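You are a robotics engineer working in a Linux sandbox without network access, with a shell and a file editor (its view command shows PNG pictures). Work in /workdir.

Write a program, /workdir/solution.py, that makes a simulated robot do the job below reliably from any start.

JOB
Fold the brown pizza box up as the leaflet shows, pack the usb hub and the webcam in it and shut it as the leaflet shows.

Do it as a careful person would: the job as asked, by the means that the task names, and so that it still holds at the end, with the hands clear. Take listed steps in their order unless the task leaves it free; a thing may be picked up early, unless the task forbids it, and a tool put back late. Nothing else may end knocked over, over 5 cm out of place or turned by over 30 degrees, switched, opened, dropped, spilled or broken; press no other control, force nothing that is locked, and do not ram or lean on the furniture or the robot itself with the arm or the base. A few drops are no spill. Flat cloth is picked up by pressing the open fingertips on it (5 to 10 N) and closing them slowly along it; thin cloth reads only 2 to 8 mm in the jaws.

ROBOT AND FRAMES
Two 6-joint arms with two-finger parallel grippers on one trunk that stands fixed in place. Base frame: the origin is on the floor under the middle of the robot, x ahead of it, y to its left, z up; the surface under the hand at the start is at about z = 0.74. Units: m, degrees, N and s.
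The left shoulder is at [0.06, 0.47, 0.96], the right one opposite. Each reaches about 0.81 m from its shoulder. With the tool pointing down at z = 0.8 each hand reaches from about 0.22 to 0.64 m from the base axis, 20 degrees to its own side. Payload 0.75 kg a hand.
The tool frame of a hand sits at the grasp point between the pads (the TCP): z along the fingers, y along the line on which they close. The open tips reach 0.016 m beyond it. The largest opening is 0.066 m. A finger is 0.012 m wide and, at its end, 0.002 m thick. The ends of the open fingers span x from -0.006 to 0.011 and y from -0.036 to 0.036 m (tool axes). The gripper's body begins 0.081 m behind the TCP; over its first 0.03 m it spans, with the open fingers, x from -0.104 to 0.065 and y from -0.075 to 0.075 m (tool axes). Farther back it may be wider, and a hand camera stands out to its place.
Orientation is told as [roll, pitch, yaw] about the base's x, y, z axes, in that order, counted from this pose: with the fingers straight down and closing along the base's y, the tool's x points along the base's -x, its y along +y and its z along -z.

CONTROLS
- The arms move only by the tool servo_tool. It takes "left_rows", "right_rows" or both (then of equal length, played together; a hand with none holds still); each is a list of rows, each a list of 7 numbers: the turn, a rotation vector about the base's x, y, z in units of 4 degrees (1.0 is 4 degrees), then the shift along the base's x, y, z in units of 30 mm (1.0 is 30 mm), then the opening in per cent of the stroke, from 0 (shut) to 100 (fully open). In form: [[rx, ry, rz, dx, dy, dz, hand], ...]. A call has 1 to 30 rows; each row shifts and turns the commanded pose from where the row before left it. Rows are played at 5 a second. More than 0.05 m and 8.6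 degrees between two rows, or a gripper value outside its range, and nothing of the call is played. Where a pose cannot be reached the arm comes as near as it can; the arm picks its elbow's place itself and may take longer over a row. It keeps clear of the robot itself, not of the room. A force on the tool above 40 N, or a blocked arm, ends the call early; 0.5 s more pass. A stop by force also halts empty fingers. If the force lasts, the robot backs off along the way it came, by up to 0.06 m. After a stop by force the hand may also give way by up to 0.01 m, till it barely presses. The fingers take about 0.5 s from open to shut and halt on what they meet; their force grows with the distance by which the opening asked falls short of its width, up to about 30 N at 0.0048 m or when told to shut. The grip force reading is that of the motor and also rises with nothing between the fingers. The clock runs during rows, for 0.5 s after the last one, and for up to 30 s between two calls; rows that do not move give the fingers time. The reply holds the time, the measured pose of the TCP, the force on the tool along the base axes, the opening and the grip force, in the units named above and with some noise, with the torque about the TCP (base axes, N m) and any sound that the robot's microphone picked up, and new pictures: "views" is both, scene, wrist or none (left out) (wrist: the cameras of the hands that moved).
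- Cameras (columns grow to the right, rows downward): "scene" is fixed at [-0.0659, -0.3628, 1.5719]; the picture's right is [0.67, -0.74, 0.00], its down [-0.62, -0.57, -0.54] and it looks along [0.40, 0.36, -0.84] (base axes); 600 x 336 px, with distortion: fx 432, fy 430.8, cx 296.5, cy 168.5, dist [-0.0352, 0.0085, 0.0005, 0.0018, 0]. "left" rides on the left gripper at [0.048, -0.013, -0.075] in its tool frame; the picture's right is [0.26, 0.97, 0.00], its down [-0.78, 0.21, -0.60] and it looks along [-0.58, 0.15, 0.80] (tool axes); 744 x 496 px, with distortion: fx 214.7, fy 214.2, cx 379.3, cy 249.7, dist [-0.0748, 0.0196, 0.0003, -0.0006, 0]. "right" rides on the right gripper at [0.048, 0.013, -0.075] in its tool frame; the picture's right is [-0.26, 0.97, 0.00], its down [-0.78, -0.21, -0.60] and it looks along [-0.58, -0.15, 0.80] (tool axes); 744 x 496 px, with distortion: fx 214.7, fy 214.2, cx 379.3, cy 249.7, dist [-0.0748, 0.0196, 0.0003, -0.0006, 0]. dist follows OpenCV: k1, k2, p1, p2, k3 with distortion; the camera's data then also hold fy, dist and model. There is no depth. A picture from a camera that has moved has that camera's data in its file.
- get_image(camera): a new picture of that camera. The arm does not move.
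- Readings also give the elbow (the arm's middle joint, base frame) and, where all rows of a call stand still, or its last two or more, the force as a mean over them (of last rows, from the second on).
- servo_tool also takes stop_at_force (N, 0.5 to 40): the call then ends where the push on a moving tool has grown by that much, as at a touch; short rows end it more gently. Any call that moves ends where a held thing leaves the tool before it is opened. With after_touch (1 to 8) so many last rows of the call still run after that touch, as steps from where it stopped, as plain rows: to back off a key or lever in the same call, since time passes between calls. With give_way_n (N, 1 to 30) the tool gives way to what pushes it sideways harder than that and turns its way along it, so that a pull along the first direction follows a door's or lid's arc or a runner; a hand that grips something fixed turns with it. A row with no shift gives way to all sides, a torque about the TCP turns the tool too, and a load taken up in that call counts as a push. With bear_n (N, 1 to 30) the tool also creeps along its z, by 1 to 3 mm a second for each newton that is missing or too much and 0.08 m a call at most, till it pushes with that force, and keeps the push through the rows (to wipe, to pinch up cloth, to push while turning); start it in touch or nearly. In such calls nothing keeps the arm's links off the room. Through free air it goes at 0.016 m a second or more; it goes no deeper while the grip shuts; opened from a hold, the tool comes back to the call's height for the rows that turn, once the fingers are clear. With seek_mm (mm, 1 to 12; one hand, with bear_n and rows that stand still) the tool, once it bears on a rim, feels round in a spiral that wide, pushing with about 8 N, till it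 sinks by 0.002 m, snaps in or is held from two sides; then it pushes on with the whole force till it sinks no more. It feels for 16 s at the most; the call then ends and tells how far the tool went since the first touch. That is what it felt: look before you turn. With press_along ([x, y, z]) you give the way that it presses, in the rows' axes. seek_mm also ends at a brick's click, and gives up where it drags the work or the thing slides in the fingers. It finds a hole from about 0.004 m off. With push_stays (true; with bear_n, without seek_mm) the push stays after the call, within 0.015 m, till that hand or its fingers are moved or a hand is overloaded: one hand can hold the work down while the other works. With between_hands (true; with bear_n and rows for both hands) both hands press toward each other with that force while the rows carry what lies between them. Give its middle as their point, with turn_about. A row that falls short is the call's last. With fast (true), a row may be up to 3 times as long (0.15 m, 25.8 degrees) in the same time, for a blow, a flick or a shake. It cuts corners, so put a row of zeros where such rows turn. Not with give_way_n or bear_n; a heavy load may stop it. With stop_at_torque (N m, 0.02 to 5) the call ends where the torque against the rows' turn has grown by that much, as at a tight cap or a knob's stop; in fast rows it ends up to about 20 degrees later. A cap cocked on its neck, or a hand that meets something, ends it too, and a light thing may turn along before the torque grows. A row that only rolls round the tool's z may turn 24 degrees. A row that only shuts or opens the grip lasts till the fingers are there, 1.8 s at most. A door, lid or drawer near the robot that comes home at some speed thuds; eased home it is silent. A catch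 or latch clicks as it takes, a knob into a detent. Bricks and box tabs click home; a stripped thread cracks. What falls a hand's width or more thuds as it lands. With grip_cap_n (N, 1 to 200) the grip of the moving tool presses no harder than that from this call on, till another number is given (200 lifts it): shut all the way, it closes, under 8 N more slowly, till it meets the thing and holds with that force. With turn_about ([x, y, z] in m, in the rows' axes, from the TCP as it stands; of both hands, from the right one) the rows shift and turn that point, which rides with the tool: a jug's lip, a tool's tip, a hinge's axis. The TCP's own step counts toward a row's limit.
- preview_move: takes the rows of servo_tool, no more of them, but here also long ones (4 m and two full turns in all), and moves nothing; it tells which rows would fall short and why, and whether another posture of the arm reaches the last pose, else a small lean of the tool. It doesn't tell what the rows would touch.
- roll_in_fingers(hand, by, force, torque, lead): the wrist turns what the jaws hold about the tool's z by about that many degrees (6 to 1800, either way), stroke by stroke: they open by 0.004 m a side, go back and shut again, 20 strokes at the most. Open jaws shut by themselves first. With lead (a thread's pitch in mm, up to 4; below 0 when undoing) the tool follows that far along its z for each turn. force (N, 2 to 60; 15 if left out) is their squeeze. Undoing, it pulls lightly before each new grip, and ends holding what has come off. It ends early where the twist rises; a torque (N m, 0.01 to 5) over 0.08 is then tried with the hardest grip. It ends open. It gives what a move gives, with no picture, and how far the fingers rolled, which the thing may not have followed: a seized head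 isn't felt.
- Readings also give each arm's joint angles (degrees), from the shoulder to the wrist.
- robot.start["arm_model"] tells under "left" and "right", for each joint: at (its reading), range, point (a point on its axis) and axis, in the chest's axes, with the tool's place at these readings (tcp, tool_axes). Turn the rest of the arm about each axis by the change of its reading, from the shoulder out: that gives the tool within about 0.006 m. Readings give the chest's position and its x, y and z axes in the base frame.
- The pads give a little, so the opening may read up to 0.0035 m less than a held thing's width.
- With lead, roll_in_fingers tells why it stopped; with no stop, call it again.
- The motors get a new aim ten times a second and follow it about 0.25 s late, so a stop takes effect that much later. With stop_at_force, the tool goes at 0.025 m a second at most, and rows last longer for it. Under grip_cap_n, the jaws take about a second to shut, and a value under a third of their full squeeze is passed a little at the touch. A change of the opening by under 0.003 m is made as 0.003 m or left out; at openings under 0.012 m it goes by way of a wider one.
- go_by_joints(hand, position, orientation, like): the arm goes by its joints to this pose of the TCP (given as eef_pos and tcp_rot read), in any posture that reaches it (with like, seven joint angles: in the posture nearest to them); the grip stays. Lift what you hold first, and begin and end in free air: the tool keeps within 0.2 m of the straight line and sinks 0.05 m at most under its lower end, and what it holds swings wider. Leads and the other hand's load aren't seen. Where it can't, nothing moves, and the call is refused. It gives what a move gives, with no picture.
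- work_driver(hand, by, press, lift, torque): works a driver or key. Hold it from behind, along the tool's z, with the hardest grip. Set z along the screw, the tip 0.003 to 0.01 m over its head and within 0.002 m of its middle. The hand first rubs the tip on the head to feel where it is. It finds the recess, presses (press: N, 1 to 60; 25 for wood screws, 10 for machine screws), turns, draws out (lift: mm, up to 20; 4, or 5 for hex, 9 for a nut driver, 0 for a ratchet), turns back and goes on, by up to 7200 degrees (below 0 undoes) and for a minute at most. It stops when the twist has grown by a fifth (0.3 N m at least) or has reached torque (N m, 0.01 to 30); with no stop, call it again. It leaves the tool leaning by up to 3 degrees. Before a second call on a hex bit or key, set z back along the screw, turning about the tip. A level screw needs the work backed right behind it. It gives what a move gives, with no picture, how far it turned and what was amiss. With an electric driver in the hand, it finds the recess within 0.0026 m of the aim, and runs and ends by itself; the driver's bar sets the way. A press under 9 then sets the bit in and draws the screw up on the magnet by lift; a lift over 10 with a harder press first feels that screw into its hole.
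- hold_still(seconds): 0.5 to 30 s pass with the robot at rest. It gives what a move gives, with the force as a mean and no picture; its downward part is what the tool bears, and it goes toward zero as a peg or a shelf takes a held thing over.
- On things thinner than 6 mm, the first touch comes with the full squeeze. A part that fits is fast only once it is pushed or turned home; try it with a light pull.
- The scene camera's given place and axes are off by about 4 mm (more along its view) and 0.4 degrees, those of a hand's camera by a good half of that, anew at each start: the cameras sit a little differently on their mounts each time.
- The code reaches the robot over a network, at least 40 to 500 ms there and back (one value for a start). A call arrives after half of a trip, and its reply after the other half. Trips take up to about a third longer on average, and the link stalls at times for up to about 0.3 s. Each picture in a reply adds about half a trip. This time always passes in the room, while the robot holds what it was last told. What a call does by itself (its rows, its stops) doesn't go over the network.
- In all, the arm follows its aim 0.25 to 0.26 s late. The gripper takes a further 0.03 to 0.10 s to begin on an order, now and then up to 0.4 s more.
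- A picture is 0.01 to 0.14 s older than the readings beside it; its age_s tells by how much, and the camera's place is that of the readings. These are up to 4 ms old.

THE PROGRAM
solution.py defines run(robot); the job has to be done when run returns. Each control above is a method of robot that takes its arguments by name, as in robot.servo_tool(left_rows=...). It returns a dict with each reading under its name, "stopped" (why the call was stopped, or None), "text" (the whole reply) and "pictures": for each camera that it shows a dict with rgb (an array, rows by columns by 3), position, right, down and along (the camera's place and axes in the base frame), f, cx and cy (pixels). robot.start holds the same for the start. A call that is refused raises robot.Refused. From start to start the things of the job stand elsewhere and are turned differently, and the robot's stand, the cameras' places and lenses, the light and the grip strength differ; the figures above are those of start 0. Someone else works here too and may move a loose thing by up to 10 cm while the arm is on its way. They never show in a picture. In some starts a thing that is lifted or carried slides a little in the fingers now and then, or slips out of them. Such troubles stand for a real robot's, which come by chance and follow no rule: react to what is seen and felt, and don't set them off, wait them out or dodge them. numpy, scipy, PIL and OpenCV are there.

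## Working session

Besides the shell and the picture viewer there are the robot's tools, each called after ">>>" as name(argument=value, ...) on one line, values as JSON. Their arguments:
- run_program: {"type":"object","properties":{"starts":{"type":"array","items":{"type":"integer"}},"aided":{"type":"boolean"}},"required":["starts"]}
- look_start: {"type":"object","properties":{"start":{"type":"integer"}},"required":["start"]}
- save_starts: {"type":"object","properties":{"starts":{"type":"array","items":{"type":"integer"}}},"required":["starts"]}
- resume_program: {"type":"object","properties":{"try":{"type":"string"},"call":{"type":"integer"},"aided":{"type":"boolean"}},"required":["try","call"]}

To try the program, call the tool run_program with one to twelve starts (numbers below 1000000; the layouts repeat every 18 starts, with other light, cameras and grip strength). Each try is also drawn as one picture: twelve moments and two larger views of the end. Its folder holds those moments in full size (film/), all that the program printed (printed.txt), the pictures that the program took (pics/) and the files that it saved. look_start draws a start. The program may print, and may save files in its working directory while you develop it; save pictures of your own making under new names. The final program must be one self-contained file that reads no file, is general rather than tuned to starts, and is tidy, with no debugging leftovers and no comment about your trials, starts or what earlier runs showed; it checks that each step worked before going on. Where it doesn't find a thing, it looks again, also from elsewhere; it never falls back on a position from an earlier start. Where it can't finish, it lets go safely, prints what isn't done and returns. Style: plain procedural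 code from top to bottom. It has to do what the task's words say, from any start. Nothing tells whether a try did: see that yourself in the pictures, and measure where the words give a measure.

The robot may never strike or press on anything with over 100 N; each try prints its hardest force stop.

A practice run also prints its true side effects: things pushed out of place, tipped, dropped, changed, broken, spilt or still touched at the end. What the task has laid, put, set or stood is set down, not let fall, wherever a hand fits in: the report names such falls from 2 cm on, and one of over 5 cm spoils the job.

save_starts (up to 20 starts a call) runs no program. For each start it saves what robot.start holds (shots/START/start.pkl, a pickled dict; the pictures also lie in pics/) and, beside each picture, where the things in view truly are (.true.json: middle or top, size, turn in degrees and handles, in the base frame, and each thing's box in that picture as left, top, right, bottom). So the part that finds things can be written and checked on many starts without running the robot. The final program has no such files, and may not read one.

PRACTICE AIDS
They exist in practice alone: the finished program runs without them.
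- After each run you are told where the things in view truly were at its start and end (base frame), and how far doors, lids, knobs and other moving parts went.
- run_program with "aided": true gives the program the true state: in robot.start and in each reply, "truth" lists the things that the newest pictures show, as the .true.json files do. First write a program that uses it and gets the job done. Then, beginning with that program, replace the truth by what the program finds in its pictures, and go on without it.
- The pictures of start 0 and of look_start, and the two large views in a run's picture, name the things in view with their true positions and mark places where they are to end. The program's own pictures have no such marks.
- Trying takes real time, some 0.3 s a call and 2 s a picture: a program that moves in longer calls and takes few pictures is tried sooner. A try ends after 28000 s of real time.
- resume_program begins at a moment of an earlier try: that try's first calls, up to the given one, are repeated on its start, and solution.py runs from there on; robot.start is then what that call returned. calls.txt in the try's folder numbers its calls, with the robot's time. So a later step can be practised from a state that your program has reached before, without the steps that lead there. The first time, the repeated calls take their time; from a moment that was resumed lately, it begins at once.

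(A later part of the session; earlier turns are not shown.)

```bash
cd /workdir/dev; cat move.py steps.py
```

```text
FRICTION = np.radians([0.15, 0.72, 0.32, 0.18, 0.25, 0.18])
STIFFNESS = np.array([50.0, 230.0, 200.0, 40.0, 150.0, 30.0])
TIP = np.array([0.004, 0.0, 0.016])
STROKE = 0.066


class Trouble(Exception):
    """A step could not be done."""


class Robot:
    """The link to the robot, its last reply, and for each hand what it was last told."""
    link, reply = None, None
    arms, command, aim, way, bias, grip, force = {}, {}, {}, {}, {}, {}, {}


def read_pose(hand, reply):
    return np.array(reply[hand + '_eef_pos'], float), from_angles(*reply[hand + '_tcp_rot'])


def read_joints(hand, reply):
    return Robot.arms[hand].solve(*read_pose(hand, reply), np.radians(reply[hand + '_joint angles'])[JOINTS])[0]


def connect(robot):
    Robot.link, Robot.reply = robot, robot.start
    for hand in HANDS:
        Robot.arms[hand] = Arm(robot.start, hand)
        Robot.grip[hand] = min(100.0, 100 * robot.start[hand + '_gripper_width'] / STROKE)
        Robot.bias[hand] = np.zeros(6)
        resync(hand)


def resync(hand):
    Robot.command[hand] = read_pose(hand, Robot.reply)
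    Robot.aim[hand] = read_joints(hand, Robot.reply)
    Robot.way[hand], Robot.force[hand] = np.zeros(6), np.zeros(3)


def tip_now(hand):
    """The point between the fingertips' ends and the tool's axes, as they truly are."""
    p, R, _ = true_tool(hand, read_joints(hand, Robot.reply))
    return p + R @ TIP, R


def joints_for(hand, tip, R, q):
    """Joint readings near q that truly put the fingertips at this pose, and how far (m) they miss it."""
    arm, e = Robot.arms[hand], World.x[ERRORS[hand]]
    stand = from_rotvec(e[6:9])
    p = arm.points[1] + stand.T @ (tip - R @ TIP - arm.points[1] - e[9:12] - e[21:24])
    q, miss = arm.solve(p, stand.T @ from_rotvec(-e[18:21]) @ R, q + e[:6])
    return q - e[:6], miss


def aimed_tip(hand):
    p, R, _ = true_tool(hand, Robot.aim[hand])
    return p + R @ TIP, R


def commands_along(hand, path):
    """Poses to command for a list of (joints, force on the work, opening); each joint is led by its friction and its load."""
    arm, poses = Robot.arms[hand], []
    for q, force, grip in path:
        Robot.way[hand] = np.clip(Robot.way[hand] + (q - Robot.aim[hand]) / np.radians(0.15), -1, 1)
        load = arm.forward(q)[2][:3].T @ force / STIFFNESS
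        poses.append((*arm.forward(q + Robot.way[hand] * FRICTION - Robot.bias[hand] + load)[:2], grip))
        Robot.aim[hand], Robot.force[hand], Robot.grip[hand] = q, force, grip
    return poses


def row_to(hand, p, R, grip):
    """The row that takes the commanded pose toward this one, as far as one row may."""
    shift, swing = p - Robot.command[hand][0], rotvec(R @ Robot.command[hand][1].T)
    share = 1 / max(1, np.linalg.norm(shift) / 0.048, np.linalg.norm(swing) / 0.147)
    Robot.command[hand] = Robot.command[hand][0] + share * shift, from_rotvec(share * swing) @ Robot.command[hand][1]
    return [float(v) for v in (*np.degrees(share * swing) / 4, *share * shift / 0.03, grip)]


def play(paths, views=None, **options):
    """Plays a path for one hand or for both. It goes on where only the card has left the jaws; any other stop is trouble."""
    total = max(len(path) for path in paths.values())
    poses = {hand: commands_along(hand, path + path[-1:] * (total - len(path))) for hand, path in paths.items()}
    done = 0
    while done < total:
        count = math.ceil((total - done) / math.ceil((total - done) / 30))
        call = {hand + '_rows': [row_to(hand, *target) for target in poses[hand][done:done + count]] for hand in paths}
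        if views and done + count == total:
            call['views'] = views
        Robot.reply = Robot.link.servo_tool(**call, **options)
        trace(paths, call)
        stop = Robot.reply['stopped'] or ''
        if 'left the tool' in stop:
            for hand in paths:
                Robot.command[hand] = read_pose(hand, Robot.reply)
            count = max(1, min(int(re.search(r'row (\d+)', stop)[1]) - 1, total - done - 1))
        elif stop or 'out of reach' in Robot.reply['text']:
            for hand in paths:
                resync(hand)
            raise Trouble('a move was cut short: %s' % (stop or 'out of reach'))
        done += count


def line(hand, stations, speed=0.06):
    """A path through stations: dicts with any of tip, axes, force, grip, rows and speed.

    Its stretches are straight; those to a station with 'swing' are straight in the joints."""
    q, force, grip = Robot.aim[hand], Robot.force[hand], Robot.grip[hand]
    p, R, _ = true_tool(hand, q)
    tip, path = p + R @ TIP, []
    for station in stations:
        to_R = station.get('axes', R)
        to_tip = np.array(station.get('tip', tip), float) - station.get('back', 0) * to_R[:, 2] + station.get('shift', 0)
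        to_force, grip = np.array(station.get('force', force), float), station.get('grip', grip)
        swing = rotvec(to_R @ R.T)
        if station.get('swing'):
            goal = posture_for(hand, to_tip, to_R)
            if goal is None:
                raise Trouble('the %s hand cannot reach %s' % (hand, np.round(to_tip, 3)))
            count = math.ceil(max(np.linalg.norm(to_tip - tip) / 0.03, np.linalg.norm(swing) / 0.11, np.abs(goal - q).max() / 0.13, 1))
            path += [(q + (goal - q) * k / count, to_force, grip) for k in range(1, count + 1)]
            q = goal
        else:
            length = max(np.linalg.norm(to_tip - tip), 0.2 * np.linalg.norm(swing))
            count = max(station.get('rows', 1), math.ceil(length / station.get('speed', speed) * 5))
            for t in np.arange(1, count + 1) / count:
                q, miss = joints_for(hand, tip + t * (to_tip - tip), from_rotvec(t * swing) @ R, q)
                if miss > 0.002 or q[4] < math.radians(8):
                    raise Trouble('the %s hand cannot reach %s' % (hand, np.round(to_tip, 3)))
                path.append((q, force + t * (to_force - force), grip))
        tip, R, force = to_tip, to_R, to_force
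    return path


def go(hand, stations, speed=0.06, **options):
    play({hand: line(hand, stations, speed)}, **options)


def go_both(left, right, **options):
    """Moves both hands together, a row for each station."""
    play({'left': line('left', left, 1), 'right': line('right', right, 1)}, **options)


def posture_for(hand, tip, R):
    """Joint readings for a pose with the elbow up and the wrist bent the usual way, or None."""
    arm = Robot.arms[hand]
    wrist = tip - 0.216 * R[:, 2] - arm.points[1]
    q = np.array([math.atan2(wrist[1], wrist[0]) * arm.axes[0, 2], 0.4, 1.7, 0.0, 0.0, 0.0])
    for _ in range(8):
        _, _, J, points = arm.forward(q)
        levers = np.cross(J[3:, :3].T, points[4] - points[:3]).T
        q[:3] += np.clip(np.linalg.lstsq(levers, wrist + arm.points[1] - points[4], rcond=None)[0], -0.4, 0.4)
    _, straight, J, _ = arm.forward(q)
    local = straight.T @ R
    sense = np.sign(J[3:, 3:].T @ straight).T
    roll, bend, twist = Rot.from_matrix(local).as_euler('ZYZ')
    q[3:] = roll * sense[2, 0], bend * sense[1, 1], twist * sense[2, 2]
    q, miss = joints_for(hand, tip, R, np.clip(q, arm.limits[:, 0], arm.limits[:, 1]))
    return q if miss < 0.001 and q[4] > math.radians(12) else None


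def learn_bias(hand):
    """After a free move, takes what the joints lack of their aim into the next commands."""
    Robot.bias[hand] = Robot.bias[hand] + (read_joints(hand, Robot.reply) - Robot.aim[hand])
    Robot.aim[hand] = read_joints(hand, Robot.reply)


def settle(hand, station, within=0.0015, tries=2):
    """Corrects a hand in free air till its fingertips are at this station."""
    for _ in range(tries):
        learn_bias(hand)
        if np.linalg.norm(tip_now(hand)[0] - station['tip'] + station.get('back', 0) * station['axes'][:, 2]) < within:
            return
        go(hand, [station])
    learn_bias(hand)


def look(*cameras, reaches=(16, 10, 6, 4, 3, 3)):
    """Takes new pictures, where the last reply has none, and fits the estimate to them."""
    views = []
    for name in cameras:
        if name not in Robot.reply.get('pictures', {}):
            Robot.reply = dict(Robot.reply, pictures=dict(Robot.reply.get('pictures', {}), **Robot.link.get_image(camera=name)['pictures']))
        if name in HANDS:
            rest = slice(ERRORS[name].start + 18, ERRORS[name].stop)
            doubt(rest, HAND_SPREAD[18:], 0)
        views.append(prepare(name, Robot.reply))
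    result = fit(views, reaches)
    shown(views, result)
    return views


def axes_of(pointing, camera_side):
    """Tool axes with the fingers along pointing and the hand's camera toward camera_side."""
    z = np.asarray(pointing, float) / np.linalg.norm(pointing)
    y = np.cross(z, camera_side)
    y /= np.linalg.norm(y)
    return np.array([np.cross(y, z), y, z]).T


def box_axes():
    return turn((0, 0, 1), World.x[2])


def at(x, y, z):
    """A point given in mm from the middle of the box's floor on the table, in the base frame."""
    return np.array([World.x[0], World.x[1], TABLE]) + box_axes() @ (x, y, z) / 1000


def pose(x, y, z, lean=(0, 0), mount=(0, -1), finger=None, gap=66, **more):
    """A station in the box's frame: mm, degrees of lean toward X and Y, and the side of the hand's mount.

    With finger, the place is that of the fingertip on that side, at an opening of gap mm."""
    B = box_axes()
    R = axes_of(-B @ (*np.tan(np.radians(lean)), 1), -B @ (*mount, 0))
    tip = at(x, y, z)
    if finger is not None:
        tip = tip - np.sign(R[:, 1] @ B @ (*finger, 0)) * R[:, 1] * gap / 2000
    if 'force' in more:
        more['force'] = B @ more['force']
    return dict(tip=tip, axes=R, **more)


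NO_FORCE = np.zeros(3)
DRAG = 9.0
Robot.press = {}
SIDE = {'left': 1, 'right': -1}
PARK = {'left': ((0.30, 0.46, 0.97), (0.4, -1, 0)), 'right': ((0.32, -0.25, 0.95), (0.4, 1, 0))}


def approach(hand, station, grip, back=0.07, **options):
    """Swings a hand to a place on the line of this station's fingers, short of it."""
    go(hand, [dict(station, swing=True, back=back, grip=grip, force=NO_FORCE)], **options)
    learn_bias(hand)


def withdraw(hand, back=0.08, **options):
    go(hand, [dict(force=NO_FORCE, rows=2), dict(back=0.015, speed=0.05), dict(back=back - 0.015)], 0.12, **options)
    learn_bias(hand)


def park(hand):
    tip, mount = PARK[hand]
    approach(hand, dict(tip=tip, axes=axes_of((0, 0, -1), -np.array(mount))), 100, back=0)


def press_for(hand, force):
    """The downward push to command so that a hand which has just come down on something bears on it with this force."""
    return float(np.clip(0.75 * (force + DRAG - Robot.reply[hand + '_contact_force'][2]), -8, 8) - Robot.force[hand][2])


def hold_down(hand, x, y, lean, mount=None, back=0.07):
    """Presses the blank onto the table with both fingertips."""
    def spot():
        return pose(x, y, 4.5, (0, lean), (0, mount or -SIDE[hand]))
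    approach(hand, spot(), 90, back, views='wrist')
    peek(hand)
    go(hand, [dict(spot(), back=0.012, speed=0.1), spot(), dict(force=(0, 0, -12), rows=3)], 0.04)
    Robot.press[hand] = press_for(hand, 13)


def slide(hand, goal, brace=(0, 0)):
    """Slides the blank to this x, y and yaw with a hand that holds it down, and then braces it with a force along the table."""
    press = np.array([0, 0, -Robot.press[hand]])
    for _ in range(3):
        (tip, R), start = aimed_tip(hand), World.x[BOX].copy()
        change = np.asarray(goal) - start
        if np.linalg.norm(change[:2]) < 0.005 and abs(change[2]) < 3:
            break
        way, stations = np.r_[change[:2], 0] / max(np.linalg.norm(change[:2]), 0.01), []
        for t in (0.02, 0.25, 0.5, 0.75, 1):
            swing, middle = turn((0, 0, 1), t * change[2]), np.r_[start[:2], 0]
            stations.append(dict(tip=middle + np.r_[t * change[:2], 0] + swing @ (tip - middle), axes=swing @ R, force=press + 4.5 * way))
        go(hand, stations + [dict(rows=2)], 0.05, views='wrist')
        World.x[BOX] = goal
        peek(hand)
    lag = (tip_now(hand)[0] - aimed_tip(hand)[0]) * (1, 1, 0)
    go(hand, [dict(shift=lag, force=press + box_axes() @ (*brace, -6), rows=3)])


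def shift_blank(*goal):
    hold_down('left', 0, 45, 10)
    slide('left', goal)
    withdraw('left')


def opening(hand):
    return Robot.reply[hand + '_gripper_width'] * 1000


def fingertip(hand, side):
    """Where the fingertip on this side of a hand is."""
    tip, R = tip_now(hand)
    return tip + R[:, 1] * np.sign(R[:, 1] @ side) * opening(hand) / 2000


# A crease's place for the fingers, the way to its panel's edge, the panel's width and the side for the hand's mount.
CREASES = {'side+': ((81.5, 50), (1, 0), 51, (0, 1)), 'side-': ((-81.5, 50), (-1, 0), 51, (0, 1)),
           'wing+': ((77, 245), (1, 0), 43, (0, 1)), 'wing-': ((-77, 245), (-1, 0), 43, (0, 1)),
           'flap': ((0, 286.2), (0, 1), 42.3, (1, 0)), 'inner': ((0, -139.3), (0, -1), 48.7, (1, 0))}


def straddle(hinge, inboard, tilt, gap, **more):
    """The inner fingertip on the card so many mm short of a crease, and the hand leaning away from the outer one."""
    place, way, _, mount = CREASES[hinge]
    way = np.array(way)
    return pose(*(place - (inboard - 0.1 * max(tilt, 0)) * way), 3, -tilt * way, mount, -way, gap, **more)


def pry(hand, hinge):
    """Starts a fold: the inner fingertip pins the card by the crease, the outer one nips the panel's edge, and the hand rolls."""
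    place, way, width, _ = CREASES[hinge]
    out, inboard, top = box_axes() @ (*way, 0), 8.5, 27 if hinge == 'inner' else 24
    go(hand, [straddle(hinge, inboard, -3, 66, back=0.012, speed=0.1, grip=100)])
    learn_bias(hand)
    stations = []
    for _ in range(3):
        go(hand, stations + [straddle(hinge, inboard, -3, 66, back=0.008, speed=0.08), straddle(hinge, inboard, -3, 66, speed=0.04),
                             dict(force=(0, 0, -12), rows=3)])
        landed = (at(*place, 3) - fingertip(hand, -out)) @ out * 1000
        if abs(landed - 8.5) < 3.5:
            break
        inboard -= 0.8 * (landed - 8.5)
        stations = [dict(force=NO_FORCE, rows=2), dict(back=0.008)]
    meet, press = width + landed, max(11, press_for(hand, 12))
    stations = [straddle(hinge, inboard, -3, gap, grip=(gap - 1) / 0.66) for gap in np.arange(meet, 63.5, 6)[::-1]]
    go(hand, [dict(force=(0, 0, -press))] + stations, grip_cap_n=200)
    go(hand, [dict(grip=(meet - 13) / 0.66), dict(rows=2)], grip_cap_n=8)
    print('     landed %.1f press %.0f meet %.1f opening %.1f' % (landed, press, meet, opening(hand)))
    go(hand, [straddle(hinge, inboard, tilt, opening(hand)) for tilt in np.linspace(0, top, 7)] + [dict(rows=2)], 0.12)
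    print('     after %.1f' % opening(hand))
    gaps = np.linspace(opening(hand), 66, 4)
    stations = [straddle(hinge, inboard, top, gap, grip=last / 0.66, force=(0, 0, 4 - press)) for gap, last in zip([*gaps[1:], 66], gaps)]
    stations += [straddle(hinge, inboard, tilt, 66) for tilt in np.linspace(top, 0, 5)[1:]]
    go(hand, stations + [dict(force=NO_FORCE, rows=2), dict(back=0.012), dict(back=0.04, speed=0.1)], 0.16, grip_cap_n=200, views='wrist')


def panel_station(hinge, angle, below, push=(0, 0), **more):
    """The outer fingertip so many mm below a panel's edge; push is along the panel and square to it."""
    place, way, width, mount = CREASES[hinge]
    a, out, up = math.radians(angle), np.array([*way, 0]), np.array([0, 0, 1])
    along, square = math.cos(a) * out + math.sin(a) * up, math.cos(a) * up - math.sin(a) * out
    tip = (*place, 1.5) + width * along - 1.5 * square - below * (along if angle > 90 else up)
    lean = out[:2] * np.interp(angle, (20, 70), (8, 0)) + (0, np.interp(angle, (70, 120), (0, 0 if 'side' in hinge else 12)))
    gap = float(np.interp(angle, (70, 120), (66, 66 if 'side' in hinge else 30)))
    return pose(*tip, lean, mount, way, gap, grip=gap / 0.66, force=push[1] * square - push[0] * along, **more)


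def lift_panel(hinge):
    """The outer pad bears on the raised edge of a panel and lifts it past the angle where it could slip."""
    _, way, width, _ = CREASES[hinge]
    rest = fold(hinge)
    below = min(width * math.sin(math.radians(rest)) - 0.5, 12)
    start = panel_station(hinge, rest, below, shift=0.006 * box_axes() @ (*way, 0))
    arc = [panel_station(hinge, a, below, (np.interp(a, (35, 70), (7, 2)), np.interp(a, (rest, rest + 12), (0, 2.5))))
           for a in np.arange(rest + 3, 72, 4)]
    go('left', [dict(start, back=0.015, speed=0.08), start, dict(rows=1), panel_station(hinge, rest, below, (7, 0), rows=5), dict(rows=1)] + arc,
       0.04, views='wrist')


def stand_up(hinge, most):
    """Folds a panel up from the table and on to this angle, far beyond square, for it springs back."""
    place, way, _, _ = CREASES[hinge]
    out = box_axes() @ (*way, 0)
    approach('left', straddle(hinge, 8.5, -3, 66), 100, views='wrist')
    peek('left')
    for _ in range(7):
        if fold(hinge) < 3:
            pry('left', hinge); peek('left', **{hinge: 8})
            continue
        lift_panel(hinge); peek('left', **{hinge: 65})
        if fold(hinge) > 45:
            break
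        go('left', [dict(force=NO_FORCE, rows=2), dict(back=0.03)], views='wrist'); learn_bias('left'); peek('left')
    arc = [panel_station(hinge, a, np.interp(a, (110, 140), (12, 8)), (0, 2.5)) for a in range(75, most - 8, 6)]
    go('left', arc + [panel_station(hinge, most - 6, 8, (0, 8 if 'side' in hinge else 2.5), rows=3)], 0.05)
    for _ in range(6):
        offset = fingertip('left', out) - at(*place, 1.5)
        angle = math.degrees(math.atan2(offset[2], offset @ out)) % 360 + 2.3
        print('     angle %.1f' % angle)
        if angle > most - 1.5:
            break
        go('left', [dict(force=Robot.force['left'] - (0, 0, np.clip(0.6 * (most - angle), 1.5, 4)), rows=2), dict(rows=2)])
    if 'side' in hinge:
        go('left', [dict(force=Robot.force['left'] + (0, 0, 4), rows=2)])
    Robot.reply = Robot.link.hold_still(seconds=10); spy('left', hinge)
    go('left', [panel_station(hinge, a, 12) for a in range(most - 5, 60, -10)] + [dict(back=0.05)], 0.06, views='wrist')
    learn_bias('left')
    peek('left', **{hinge: 0.647 * (most - 12)})


EAR_LEAN = {-1: -28, 1: 12}


def ear_station(ear, angle, radius=44, **more):
    """The outer fingertip low down on its arc round an ear's crease; toward the end the jaws shut and the hand leans inward."""
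    s, e = (1 if '+' in ear else -1), (1 if ear[0] == 'b' else -1)
    a, b = math.radians(87), math.radians(angle)
    up, inward, onward = np.array([s * math.cos(a), 0, math.sin(a)]), np.array([-s * math.sin(a), 0, math.cos(a)]), np.array([0, e, 0])
    behind = math.sin(b) * onward - math.cos(b) * inward
    tip = (s * 81.5, e * 78.1, 1.5) + 14 * up + radius * (math.cos(b) * onward + math.sin(b) * inward) + (2 + 5 * math.sin(b)) * behind
    gap, lean = float(np.interp(angle, (0, 80, 102, 130), (66, 28, 28, 0))), float(np.interp(angle, (110, 160), (0, 24)))
    return pose(*tip, (-s * lean, EAR_LEAN[e]), (0, 1), (s, 0), gap, grip=gap / 0.66, **more)


def tuck_ear(hand, ear, most=162):
    """Pushes an ear round its crease and far beyond square, for it springs back; then sets its side wall upright again."""
    s, e = (1 if '+' in ear else -1), (1 if ear[0] == 'b' else -1)
    start = fold(ear) - 18
    approach(hand, ear_station(ear, start), 100, back=0.06, views='wrist')
    peek(hand)
    arc = [ear_station(ear, angle) for angle in [*np.arange(start, most, 11), most]]
    go(hand, arc + [dict(rows=2)], 0.06, views='wrist'); peek(hand)
    stations = [ear_station(ear, angle) for angle in range(most - 15, 55, -15)] + [dict(back=0.06)]
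    nudge = [pose(s * x, e * 50, z, (0, EAR_LEAN[e]), (0, 1), (s, 0), 50, grip=50 / 0.66) for x, z in ((100, 65), (100, 36), (79, 36), (94, 36), (94, 70))]
    go(hand, stations + nudge, 0.08, views='wrist')
    learn_bias(hand)
    peek(hand, **{ear: 83})


def on_chain(front, curl, radius):
    """A point (Y, Z) on the outer face of the inner wall, for a front wall and a roll folded by these angles."""
    f, m, c = np.radians([front, front + curl / 2, front + curl])
    return (np.array([-81.5, 1.5]) + 51.1 * np.array([-math.cos(f), math.sin(f)]) + 6.7 * np.array([-math.cos(m), math.sin(m)])
            + radius * np.array([-math.cos(c), math.sin(c)]) - 1.5 * np.array([math.sin(c), math.cos(c)]))


def front_station(point, lean, gap, finger, **more):
    """The right hand with its near (-1) or far (+1) fingertip at a point (Y, Z) before the front wall."""
    return pose(10, *point, (0, -lean), (1, 0), (0, finger), gap, grip=gap / 0.66, **more)


def raise_front():
    """Lifts the front wall, with its roll in line, on the ramp of the near finger's pad."""
    curl, ramp = fold('top') + fold('inner'), np.array([-math.sin(math.radians(35)), math.cos(math.radians(35))])
    edge = on_chain(fold('front'), curl, 48.7)
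    slack = (edge[1] - 2.5) / ramp[1]
    start = front_station(edge - slack * ramp - (10, 0), 30, 46, -1)
    approach('right', start, start['grip'], back=0.03)
    path = [front_station(on_chain(f, curl + 0.3 * f, 48.7) - slack * ramp + (2, 0), 30, 46, -1) for f in range(0, 81, 8)]
    go('right', [start] + path, 0.05, views='wrist')
    peek('right', front=80, top=15, inner=15)
    go('right', path[:4:-1] + [dict(shift=box_axes() @ (0, -0.025, 0)), dict(back=0.03)], 0.08, views='wrist')
    learn_bias('right')
    peek('right', front=40, top=4, inner=10)


def roll_station(curl, front):
    """The far fingertip on the inner wall, and from a curl of 60 degrees on the near one behind the front wall."""
    point, lean = on_chain(front, curl, 42), float(np.interp(curl, (60, 100, 150), (35, 24, 0)))
    behind = np.interp(curl, (50, 85, 130), (-98, -88, -85))
    push = (0, 0, -4 * max(0, math.sin(math.radians(curl))))
    return front_station(point, lean, min(66, (point[0] - behind) / math.cos(math.radians(lean))), 1, force=push)


def roll_front():
    """The far fingertip rolls the inner wall over and down, while the near finger backs the front wall."""
    front, curl = fold('front'), fold('top') + fold('inner')
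    start = front_station(on_chain(front, curl, 40) - (22, 0), 35, 0, 1)
    approach('right', start, 0, back=0.04)
    stations = [start] + [front_station(on_chain(front + t * (88 - front), curl + t * (40 - curl), 40), 35, 0, 1) for t in np.linspace(0, 1, 7)[:-1]]
    for curl in range(40, 161, 10):
        stations.append(roll_station(curl, 89))
        if curl in (100, 130, 160):
            go('right', stations, 0.05, views='wrist'); peek('right'); stations = []
    go('right', [dict(front_station((-78, 11), 0, 0, 1), force=NO_FORCE, rows=3), dict(rows=3)], 0.04, views='wrist'); peek('right')
    go('right', [dict(grip=50, rows=2), dict(back=0.07)], 0.08, views='wrist')
    learn_bias('right')
    peek('right', front=90, top=90, inner=90)


def wall_station(height=20, **more):
    return pose(10, -78, height, (0, 0), (1, 0), **more)


def grab_wall():
    """The right hand takes the tray by its rolled front wall."""
    approach('right', wall_station(), 60, back=0.065, views='wrist')
    peek('right')
    go('right', [wall_station(back=0.04, speed=0.1), wall_station(), dict(grip=0), dict(rows=2)], 0.06, grip_cap_n=20)


def free_wall():
    go('right', [dict(force=NO_FORCE, rows=2), dict(grip=50, rows=2), dict(back=0.08)], 0.08, grip_cap_n=200)
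    learn_bias('right')


def carry(goal):
    """Slides the tray to this x, y and yaw by its front wall."""
    for _ in range(3):
        (tip, R), start = aimed_tip('right'), World.x[BOX].copy()
        change = np.asarray(goal) - start
        if np.linalg.norm(change[:2]) < 0.005 and abs(change[2]) < 3:
            break
        swing, middle = turn((0, 0, 1), change[2]), np.r_[start[:2], 0]
        go('right', [dict(tip=middle + np.r_[change[:2], 0] + swing @ (tip - middle), axes=swing @ R, force=NO_FORCE), dict(rows=2)], 0.06, views='wrist')
        World.x[BOX] = goal
        peek('right')


def press_roll():
    """Presses the rolled wall's top down, and so holds the box."""
    def spot():
        return pose(0, -75, 55, (0, -28), (0, 1))
    approach('right', spot(), 90, back=0.04, views='wrist')
    peek('right')
    go('right', [dict(spot(), back=0.008, speed=0.1), spot(), dict(force=(0, 0, -18), rows=4)], 0.04, views='wrist'); peek('right')


def back_ears():
    withdraw('left', 0.1)
    press_roll()
    tuck_ear('left', 'bear+')
    tuck_ear('left', 'bear-')
```

```bash
cd /workdir/dev; cat model.py arm.py see.py
```

```text
import math
import re
import numpy as np
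import cv2
from scipy.spatial.transform import Rotation as Rot

TABLE = 0.74
CARD = 0.003


def mirrored(half):
    return half + [(-x, y) for x, y in half[::-1]]


def make_panels():
    """Panel: parent, a point of its crease, the crease's axis and its outline, in mm on the flat blank."""
    panels = {'base': (None, (0, 0), (1, 0), mirrored([(81.5, -81.5), (81.5, 81.5)]))}
    panels['front'] = ('base', (0, -81.5), (-1, 0), mirrored([(82, -133.5), (82, -81.5)]))
    panels['top'] = ('front', (0, -132.6), (-1, 0), mirrored([(78.5, -139.3), (78.5, -133.5)]))
    panels['inner'] = ('top', (0, -139.3), (-1, 0),
                       mirrored([(27, -188), (28.5, -191), (60, -191), (61.5, -188), (75, -188), (78.5, -139.3)]))
    panels['back'] = ('base', (0, 81.5), (1, 0), mirrored([(82, 81.5), (82, 133.5)]))
    panels['lid'] = ('back', (0, 132.6), (1, 0), mirrored([(77.3, 133.5), (77.3, 286.2)]))
    panels['flap'] = ('lid', (0, 286.2), (1, 0), mirrored([(72, 286.2), (60.5, 328.5)]))
    for tag, s in (('+', 1), ('-', -1)):
        def flip(points):
            return [(s * x, y) for x, y in points][::s]
        panels['side' + tag] = ('base', (81.5 * s, 0), (0, -s), flip([(81.5, -78.3), (132.5, -78.3), (132.5, 78.3), (81.5, 78.3)]))
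        panels['fear' + tag] = ('side' + tag, (0, -78.1), (-1, 0),
                                flip([(84.7, -138.3), (120, -138.3), (130.5, -119), (130.5, -78.3), (84.7, -78.3)]))
        panels['bear' + tag] = ('side' + tag, (0, 78.1), (1, 0),
                                flip([(84.7, 78.3), (130.5, 78.3), (130.5, 117.5), (120.5, 136.5), (84.7, 136.5)]))
        panels['wing' + tag] = ('lid', (77 * s, 0), (0, -s),
                                flip([(77.3, 139.3), (80, 139.5), (94, 146), (107.5, 161), (120, 187), (120, 263.5), (77.3, 280)]))
    return panels


PANELS = make_panels()
NAMES = list(PANELS)
HINGES = NAMES[1:]
SLOTS = [[(x0, -77.6), (x0, -73), (x1, -73), (x1, -77.6)] for x0, x1 in ((26.3, 62.7), (-62.7, -26.3))]


def flat_labels():
    """A map of the flat blank in half millimetres that holds each panel's index, else -1."""
    labels = np.full((1100, 600), -1, np.int32)
    shapes = [(i, PANELS[n][3]) for i, n in enumerate(NAMES)] + [(-1, s) for s in SLOTS]
    for i, outline in shapes:
        cv2.fillPoly(labels, [np.round((np.array(outline) + (150, 200)) * 2).astype(np.int32)], i)
    return labels


LABELS = flat_labels()


def label_at(xy):
    col = np.clip(np.round(xy[..., 0] * 2000 + 300), 0, 599).astype(int)
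    row = np.clip(np.round(xy[..., 1] * 2000 + 400), 0, 1099).astype(int)
    return LABELS[row, col]


def edge_samples(step=5.0):
    """Points along all outlines: panel, place, direction, and the panel across the crease (or -1)."""
    rows = []
    shapes = [(i, PANELS[n][3]) for i, n in enumerate(NAMES)] + [(0, s if s[0][0] < s[2][0] else s[::-1]) for s in SLOTS]
    for i, outline in shapes:
        for a, b in zip(np.array(outline, float), np.roll(np.array(outline, float), -1, 0)):
            length = np.linalg.norm(b - a)
            if length < 8:
                continue
            n = max(1, int((length - 4) / step))
            for t in 2 + (np.arange(n) + 0.5) / n * (length - 4):
                rows.append([i, *(a + (b - a) * t / length) / 1000, *(b - a) / length])
    rows = np.array(rows)
    panel, place, along = rows[:, 0].astype(int), rows[:, 1:3], rows[:, 3:5]
    across = label_at(place + 0.001 * np.c_[along[:, 1], -along[:, 0]])
    joined = [k >= 0 and (PANELS[NAMES[k]][0] == NAMES[i] or PANELS[NAMES[i]][0] == NAMES[k]) for i, k in zip(panel, across)]
    return panel, place, along, np.where(joined, across, -1)


E_PANEL, E_PLACE, E_ALONG, E_ACROSS = edge_samples()


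def turn(axis, degrees):
    axis = np.asarray(axis, float)
    return Rot.from_rotvec(axis / np.linalg.norm(axis) * math.radians(degrees)).as_matrix()


def panel_frames(box, angles):
    """For each panel the turn and shift that take its flat mid-plane to its place in the base frame."""
    frames = {'base': (turn((0, 0, 1), box[2]), np.array([box[0], box[1], TABLE + CARD / 2]))}
    for name in HINGES:
        parent, point, axis, _ = PANELS[name]
        R, p = frames[parent]
        fold = turn((*axis, 0), angles[name])
        point = np.array([*point, 0]) / 1000
        frames[name] = (R @ fold, p + R @ (point - fold @ point))
    return np.array([frames[n][0] for n in NAMES]), np.array([frames[n][1] for n in NAMES])


def cast(frames, origin, rays):
    """The first panel that each ray meets, and after how many ray lengths."""
    Rs, ps = frames
    o = np.einsum('kji,kj->ki', Rs, origin - ps)
    d = np.einsum('kji,nj->kni', Rs, rays)
    t = -o[:, 2:3] / np.where(np.abs(d[..., 2]) < 1e-9, 1e-9, d[..., 2])
    hit = (label_at(o[:, None, :2] + t[..., None] * d[..., :2]) == np.arange(len(Rs))[:, None]) & (t > 0)
    t = np.where(hit, t, np.inf)
    return np.where(hit.any(0), t.argmin(0), -1), t.min(0)


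def project(cam, points):
    d = np.asarray(points, float) - cam['position']
    z = d @ cam['along']
    x, y = d @ cam['right'] / np.maximum(z, 1e-4), d @ cam['down'] / np.maximum(z, 1e-4)
    k1, k2, p1, p2, k3 = cam['dist']
    r2 = np.minimum(x * x + y * y, 9)
    s = 1 + r2 * (k1 + r2 * (k2 + r2 * k3))
    u = x * s + 2 * p1 * x * y + p2 * (r2 + 2 * x * x)
    v = y * s + 2 * p2 * x * y + p1 * (r2 + 2 * y * y)
    uv = np.stack([cam['f'] * u + cam['cx'], cam['fy'] * v + cam['cy']], -1)
    return np.where(((z < 0.005) | (r2 >= 9))[..., None], -1e4, uv)


def rays_of(cam, uv):
    K = np.array([[cam['f'], 0, cam['cx']], [0, cam['fy'], cam['cy']], [0, 0, 1.0]])
    xy = cv2.undistortPointsIter(np.asarray(uv, float).reshape(-1, 1, 2), K, np.asarray(cam['dist'], float), None, None,
                                 (cv2.TERM_CRITERIA_COUNT, 12, 0)).reshape(-1, 2)
    return xy[:, :1] * cam['right'] + xy[:, 1:] * cam['down'] + cam['along']

DOWN = np.diag([-1.0, 1.0, -1.0])
JOINTS = [0, 1, 3, 4, 5, 6]


def from_angles(roll, pitch, yaw):
    return Rot.from_euler('xyz', [roll, pitch, yaw], degrees=True).as_matrix() @ DOWN


def rotvec(R):
    return Rot.from_matrix(R).as_rotvec()


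def from_rotvec(v):
    return Rot.from_rotvec(v).as_matrix()


def spin(axis, radians):
    x, y, z = axis
    K = np.array([[0, -z, y], [z, 0, -x], [-y, x, 0]])
    return np.eye(3) + math.sin(radians) * K + (1 - math.cos(radians)) * K @ K


class Arm:
    """The chain of one arm in the base frame; joint angles are in radians."""

    def __init__(self, start, hand):
        model, chest = start['arm_model'][hand], np.array(start['chest position'])
        axes = np.array(start['chest axes'], float)
        self.zero = np.radians(model['at'])[JOINTS]
        self.limits = np.radians(model['range'])[JOINTS]
        self.points = np.array(model['point'])[JOINTS] @ axes + chest
        self.axes = np.array(model['axis'])[JOINTS] @ axes
        self.axes /= np.linalg.norm(self.axes, axis=1)[:, None]
        self.tcp = np.array(model['tcp']) @ axes + chest
        self.tool = Rot.from_matrix((np.array(model['tool_axes']) @ axes).T).as_matrix()

    def forward(self, q):
        """The TCP, the tool's axes, the Jacobian and the joints' places."""
        R, p, axes, points = np.eye(3), np.zeros(3), [], []
        for axis, point, angle in zip(self.axes, self.points, q - self.zero):
            axes.append(R @ axis)
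            points.append(p + R @ point)
            R = R @ spin(axis, angle)
            p = points[-1] - R @ point
        tcp = p + R @ self.tcp
        axes, points = np.array(axes), np.array(points)
        return tcp, R @ self.tool, np.r_[np.cross(axes, tcp - points).T, axes.T], points

    def solve(self, p, R, q):
        """Joint angles near q for this pose, and how far (m) they miss it."""
        for _ in range(40):
            at, axes, J, _ = self.forward(q)
            miss = np.r_[p - at, 0.2 * rotvec(R @ axes.T)]
            if np.linalg.norm(miss) < 5e-5:
                break
            J = J * np.array([1, 1, 1, 0.2, 0.2, 0.2])[:, None]
            step = np.linalg.solve(J.T @ J + 1e-5 * np.eye(6), J.T @ miss)
            q = np.clip(q + step * min(1, 0.4 / np.abs(step).max()), self.limits[:, 0], self.limits[:, 1])
        return q, np.linalg.norm(miss)


HANDS = ('left', 'right')
BOX, FOLDS = slice(0, 3), slice(3, 17)
ERRORS = {'left': slice(17, 41), 'right': slice(41, 65), 'scene': slice(65, 71)}
# A hand's errors: joint zeros, turn and shift of the shoulder, of the camera on its mount, and a local rest.
HAND_SPREAD = np.array([0.02, 0.03, 0.03, 0.04, 0.04, 0.04] + [0.012] * 3 + [0.006] * 3
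                       + [0.004] * 3 + [0.002] * 3 + [0.003] * 3 + [0.0007] * 3)
SPREAD = np.r_[np.zeros(17), HAND_SPREAD, HAND_SPREAD, [0.007] * 3, [0.004] * 3]


class World:
    """One estimate with its covariance: the box's x, y and yaw, its folds, and the errors of arms and cameras."""
    x = np.zeros(len(SPREAD))
    cov = np.diag(SPREAD ** 2)
    white = {}


def doubt(index, spread, value=None):
    """Forgets what is known of some entries, but for a value and its spread."""
    index = np.arange(len(World.x))[index]
    World.cov[index, :] = 0
    World.cov[:, index] = 0
    World.cov[index, index] = np.square(spread)
    if value is not None:
        World.x[index] = value


def loosen(index, spread):
    index = np.arange(len(World.x))[index]
    World.cov[index, index] += np.square(spread)


def slot(hinge):
    return FOLDS.start + HINGES.index(hinge)


def fold(hinge):
    return World.x[slot(hinge)]


def frames_now(**folds):
    return panel_frames(World.x[BOX], dict(zip(HINGES, World.x[FOLDS]), **folds))


def true_tool(hand, q):
    """Where the TCP truly is at these joint readings, the tool's axes and the Jacobian."""
    arm, e = Robot.arms[hand], World.x[ERRORS[hand]]
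    p, R, J, _ = arm.forward(q + e[:6])
    stand = from_rotvec(e[6:9])
    return arm.points[1] + stand @ (p - arm.points[1]) + e[9:12] + e[21:24], from_rotvec(e[18:21]) @ stand @ R, J


def descends(name, hinge):
    return name == hinge or (name != 'base' and descends(PANELS[name][0], hinge))


CARRIES = np.array([[descends(n, h) for h in HINGES] for n in NAMES])


def learn_white(name, cam):
    """The colour of the table in this camera, from the commonest bright tint on the table's plane."""
    h, w = cam['rgb'].shape[:2]
    v, u = np.mgrid[2:h:5, 2:w:5].reshape(2, -1)
    rays = rays_of(cam, np.c_[u, v])
    spot = cam['position'] + rays * ((TABLE - cam['position'][2]) / np.minimum(rays[:, 2:], -1e-3))
    colour = cv2.blur(cam['rgb'], (5, 5))[v, u].astype(float) + 1
    keep = (spot[:, 0] > 0.15) & (spot[:, 0] < 0.65) & (np.abs(spot[:, 1] - 0.1) < 0.5)
    colour = colour[keep]
    colour = colour[colour[:, 2] >= np.percentile(colour[:, 2], 85)]
    World.white[name] = np.median(colour / colour[:, 1:2], 0)


def prepare(name, reply):
    """A camera's picture in a reply, with maps of how brown and how light each pixel is."""
    cam = reply['pictures'][name]
    rgb = cv2.GaussianBlur(cam['rgb'].astype(np.float32), (0, 0), 0.8) / World.white[name].astype(np.float32)
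    view = dict(cam, name=name, balanced=rgb, tint=rgb[..., 0] - rgb[..., 2], light=rgb.mean(2))
    if name in HANDS:
        p, R = read_pose(name, reply)
        view['q'] = read_joints(name, reply)
        view['mount'] = R.T @ np.array([cam['position'] - p, cam['right'], cam['down'], cam['along']]).T
    return view


def cardness(tint, light):
    """+1 on card, -1 on bright grey, 0 where it is too dark to tell."""
    return np.clip((tint / (light + 2) - 0.2) / 0.12, -1, 1) * np.clip((light - 38) / 14, 0, 1)


def sample(image, uv):
    flat = uv.reshape(-1, uv.shape[-2], 2).astype(np.float32)
    out = cv2.remap(image, flat[..., 0], flat[..., 1], cv2.INTER_LINEAR, borderMode=cv2.BORDER_CONSTANT, borderValue=0)
    return out.reshape(uv.shape[:-1] + image.shape[2:])


def true_camera(view):
    """The camera as estimated; 'levers' tells how each of its errors turns and shifts it."""
    e = World.x[ERRORS[view['name']]]
    if view['name'] == 'scene':
        place, axes = view['position'] + e[3:], from_rotvec(e[:3]) @ np.array([view['right'], view['down'], view['along']]).T
        levers = np.eye(6)
    else:
        p, R, J = true_tool(view['name'], view['q'])
        place, axes = p + R @ (view['mount'][:, 0] + e[15:18]), R @ from_rotvec(e[12:15]) @ view['mount'][:, 1:]
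        eye, none = np.eye(3), np.zeros((3, 3))
        shoulder = Robot.arms[view['name']].points[1]
        levers = np.block([[J[3:], eye, none, R, none, eye, none],
                           [J[:3] + np.cross(J[3:].T, place - p).T, np.cross(eye, place - shoulder).T, eye, none, R,
                            np.cross(eye, place - p).T, eye]])
    return dict(view, position=place, right=axes[:, 0], down=axes[:, 1], along=axes[:, 2], levers=levers)


def table_map(view, image, height=TABLE, step=0.004):
    """An image laid onto a level plane; rows run along x from 0, columns along y from -0.5."""
    x, y = np.mgrid[0:0.8:step, -0.5:0.75:step]
    return sample(image, project(true_camera(view), np.stack([x, y, np.full_like(x, height)], -1)))


def find_blank(views):
    """Slides and turns the blank's outline over the brown on the table; gives the share that fits."""
    step, half = 0.004, 90
    seen = np.clip(sum(table_map(v, cardness(v['tint'], v['light']), TABLE + CARD) for v in views), -1, 1)
    seen = cv2.copyMakeBorder(seen, half, half, half, half, cv2.BORDER_CONSTANT, value=0)
    grid = np.moveaxis(np.mgrid[-half:half + 1, -half:half + 1], 0, -1) * step
    best = (-1, None)
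    for yaw in range(-180, 180, 3):
        inside = (label_at(grid @ turn((0, 0, 1), yaw)[:2, :2]) >= 0).astype(np.float32)
        shape = 2 * inside - cv2.dilate(inside, np.ones((9, 9)))
        score = cv2.matchTemplate(seen, shape, cv2.TM_CCORR) / np.abs(shape).sum()
        i, j = np.unravel_index(score.argmax(), score.shape)
        if score[i, j] > best[0]:
            best = (score[i, j], np.array([i * step, j * step - 0.5, yaw]))
    doubt(BOX, (0.012, 0.012, 3), best[1])
    return best[0]


def visible_edges(cam, frames):
    """The model's edge points that this camera sees: panel, place, pixel, outward normal and kind.

    Kind 0 stands against something else than card, 1 against card, and 2 is a crease that is nearly flat."""
    Rs, ps = frames
    R, eye = Rs[E_PANEL], cam['position']
    mid = ps[E_PANEL] + np.einsum('nij,nj->ni', R[:, :, :2], E_PLACE)
    along = np.einsum('nij,nj->ni', R[:, :, :2], E_ALONG)
    face = R[:, :, 2] * np.sign(np.einsum('ni,ni->n', R[:, :, 2], eye - mid))[:, None]
    out = np.cross(along, R[:, :, 2])
    sight = (eye - mid) / np.linalg.norm(eye - mid, axis=1)[:, None]
    crease = E_ACROSS >= 0
    shows_cut = (np.einsum('ni,ni->n', out, sight) > 0) & ~crease
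    point = mid + face * np.where(shows_cut, -CARD / 2, CARD / 2)[:, None]
    uv = project(cam, point)
    tangent = project(cam, point + 0.001 * along) - uv
    size = np.linalg.norm(tangent, axis=1)
    normal = np.c_[tangent[:, 1], -tangent[:, 0]] / np.maximum(size, 1e-6)[:, None]
    normal *= np.sign(np.einsum('ni,ni->n', normal, project(cam, point + 0.001 * out) - uv) + 1e-12)[:, None]
    h, w = cam['rgb'].shape[:2]
    ok = (uv[:, 0] > 4) & (uv[:, 0] < w - 5) & (uv[:, 1] > 4) & (uv[:, 1] < h - 5) & (size > 0.15)
    index = np.flatnonzero(ok)
    if len(index) == 0:
        return index, point[index], uv[index], normal[index], index
    first, reach = cast(frames, eye, mid[index] - 0.0015 * out[index] - eye)
    shown = (first == E_PANEL[index]) | ((1 - reach) * np.linalg.norm(mid[index] - eye, axis=1) < 0.0025)
    beyond, _ = cast(frames, eye, rays_of(cam, uv[index] + 3 * normal[index]))
    bend = np.einsum('ni,ni->n', R[index, :, 2], Rs[E_ACROSS[index], :, 2])
    kind = np.where(beyond < 0, 0, np.where(crease[index] & (bend > 0.95), 2, 1))
    twice = crease[index] & (beyond == E_ACROSS[index]) & (E_ACROSS[index] > E_PANEL[index])
    keep = shown & ~twice
    index = index[keep]
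    return E_PANEL[index], point[index], uv[index], normal[index], kind[keep]


def edge_strength(view, uv, normal, kind, reach):
    """How much the picture looks like each edge, at each whole pixel along its normal."""
    offsets = np.arange(-reach - 4, reach + 5)
    tangent = np.c_[-normal[:, 1], normal[:, 0]]
    spots = uv[:, None, None] + normal[:, None, None] * offsets[:, None] + tangent[:, None, None] * np.array([-2, 0, 2])[:, None, None]
    tint, light = sample(view['tint'], spots).mean(1), sample(view['light'], spots).mean(1)
    n = 2 * reach + 1

    def at(a, shift):
        return a[:, 4 + shift:4 + shift + n]
    card = cardness(tint, light)
    inner, outer = (at(card, -3) + at(card, -4)) / 2, np.minimum(at(card, 2), np.minimum(at(card, 3), at(card, 4)))
    against_table = (at(tint, -1) - at(tint, 1)) / (0.2 * at(light, -3) + 4) * np.clip(inner * 2, 0, 1) * np.clip(-outer * 2, 0, 1)
    both = np.clip(2 * np.minimum(at(card, -3), at(card, 3)), 0, 1)
    against_card = np.abs(at(light, -1) - at(light, 1)) / (0.1 * at(light, 0) + 3) * both
    line = (np.minimum(at(light, -4), at(light, 4)) - at(light, 0)) / (0.08 * at(light, 0) + 2) * both
    return np.choose(kind[:, None], [against_table, against_card, line])


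def match_edges(cam, frames, reach):
    """For each visible edge point, how far along its normal the picture has that edge, and how surely."""
    panel, point, uv, normal, kind = visible_edges(cam, frames)
    if len(panel) == 0:
        return panel, point, uv, normal, np.zeros(0), np.zeros(0)
    strength = edge_strength(cam, uv, normal, kind, reach + 1)
    offsets = np.arange(-reach, reach + 1)
    peaks = (strength[:, 1:-1] >= strength[:, :-2]) & (strength[:, 1:-1] >= strength[:, 2:])
    best = (np.minimum(strength[:, 1:-1], 1) * peaks * (1 - 0.5 * np.abs(offsets) / reach)).argmax(1)
    rows = np.arange(len(best))
    a, b, c = strength[rows, best], strength[rows, best + 1], strength[rows, best + 2]
    offset = offsets[best] + np.clip(0.5 * (a - c) / np.minimum(a - 2 * b + c, -1e-6), -0.5, 0.5)
    sure = np.clip((b - 0.25) / 0.4, 0, 1) * peaks[rows, best] * np.choose(kind, [1.0, 0.5 * (reach <= 8), 0.3 * (reach <= 4)])
    return panel, point, uv, normal, offset, sure


def hinge_lines(frames):
    Rs, ps = frames
    axes = np.array([Rs[NAMES.index(h)] @ (*PANELS[h][2], 0) for h in HINGES])
    points = np.array([ps[NAMES.index(h)] + Rs[NAMES.index(h)] @ (*PANELS[h][1], 0) / 1000 for h in HINGES])
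    return axes, points


def fit(views, reaches=(16, 10, 6, 4, 3, 3)):
    """Updates the estimate till the model's edges lie on those of the pictures.

    Gives how many edge points agree at the end, and how many were in sight."""
    prior, size = World.x.copy(), len(World.x)
    for reach in reaches:
        frames = frames_now()
        axes, pivots = hinge_lines(frames)
        blocks = []
        for view in views:
            cam = true_camera(view)
            panel, point, uv, normal, offset, sure = match_edges(cam, frames, reach)
            pull = np.stack([np.einsum('ni,ni->n', project(cam, point + 1e-4 * e) - uv, normal) / 1e-4 for e in np.eye(3)], 1)
            J = np.zeros((len(panel), size))
            J[:, :2] = pull[:, :2]
            J[:, 2] = np.radians(np.cross(point - (*World.x[:2], 0), pull)[:, 2])
            J[:, FOLDS] = np.radians(np.einsum('nhi,hi->nh', np.cross(point[:, None] - pivots, pull[:, None]), axes)) * CARRIES[panel]
            J[:, ERRORS[view['name']]] = -np.c_[np.cross(point - cam['position'], pull), pull] @ cam['levers']
            blocks.append((J, offset, sure))
        J, offset, sure = (np.concatenate(b) for b in zip(*blocks))
        miss = offset
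        offset = offset + J @ (World.x - prior)
        for scale in (reach, reach / 2, reach / 4, max(reach / 6, 0.8)):
            weight = sure / (1 + (miss / scale) ** 2) ** 2 / (1 + reach / 3) ** 2
            cov = np.linalg.solve(np.eye(size) + World.cov @ (J.T @ (J * weight[:, None])), World.cov)
            change = cov @ (J.T @ (weight * offset))
            miss = offset - J @ change
        World.x = prior + change
    World.cov = (cov + cov.T) / 2
    return float(np.sum(sure * (np.abs(miss) < 1.5))), len(sure)


FINGER_OUTLINE = np.array([(-12.57, 2.87, -19), (-0.79, -0.23, 15.52), (9.0, 0.2, 16.56), (16.27, 15.09, -19)]) / 1000


def seat_camera(view, opening):
    """Finds how a hand's camera sits on its mount from the outline of the open fingers in its picture."""
    shares = (np.linspace(0.05, 0.9, 12), np.linspace(0.25, 0.75, 5), np.linspace(0.1, 0.95, 12))
    half = np.array([(a + (b - a) * t + (0, opening / 2, 0), (b - a) / np.linalg.norm(b - a))
                     for a, b, ts in zip(FINGER_OUTLINE, FINGER_OUTLINE[1:], shares) for t in ts])
    points, along = np.r_[half, half * (1, -1, 1)].transpose(1, 0, 2)
    middles = np.sign(points) * (0, opening / 2 + 0.003, 0) + (0.004, 0, 0)
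    spread, e = HAND_SPREAD[12:18], np.zeros(6)

    def pixels(e, points):
        right, down, ahead = (from_rotvec(e[:3]) @ view['mount'][:, 1:]).T
        return project(dict(view, position=view['mount'][:, 0] + e[3:], right=right, down=down, along=ahead), points)
    for reach in (14, 10, 6, 4, 3, 3):
        uv = pixels(e, points)
        normal = (pixels(e, points + 0.001 * along) - uv)[:, ::-1] * (1, -1)
        normal *= (np.sign(np.sum((uv - pixels(e, middles)) * normal, 1)) / np.linalg.norm(normal, axis=1))[:, None]
        offsets = np.arange(-reach, reach + 0.1, 0.25)
        light = sample(view['light'], uv[:, None] + normal[:, None] * offsets[:, None])
        rise = light[:, 4:] - light[:, :-4]
        J = np.stack([np.sum((pixels(e + 1e-5 * k, points) - uv) * normal, 1) / 1e-5 for k in np.eye(6)], 1)
        miss = offsets[2:-2][rise.argmax(1)]
        offset, sure = miss + J @ e, np.clip((rise.max(1) - 4) / 8, 0, 1)
        for scale in (reach, reach / 2, max(reach / 4, 0.7)):
            weight = sure / (1 + (miss / scale) ** 2) ** 2
            cov = np.linalg.inv(np.diag(spread ** -2.0) + J.T @ (J * weight[:, None]))
            e = cov @ (J.T @ (weight * offset))
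            miss = offset - J @ e
    if np.sum(sure * (np.abs(miss) < 1)) > 0.4 * len(points):
        index = np.arange(12, 18) + ERRORS[view['name']].start
        World.x[index], World.cov[np.ix_(index, index)] = e, cov
```

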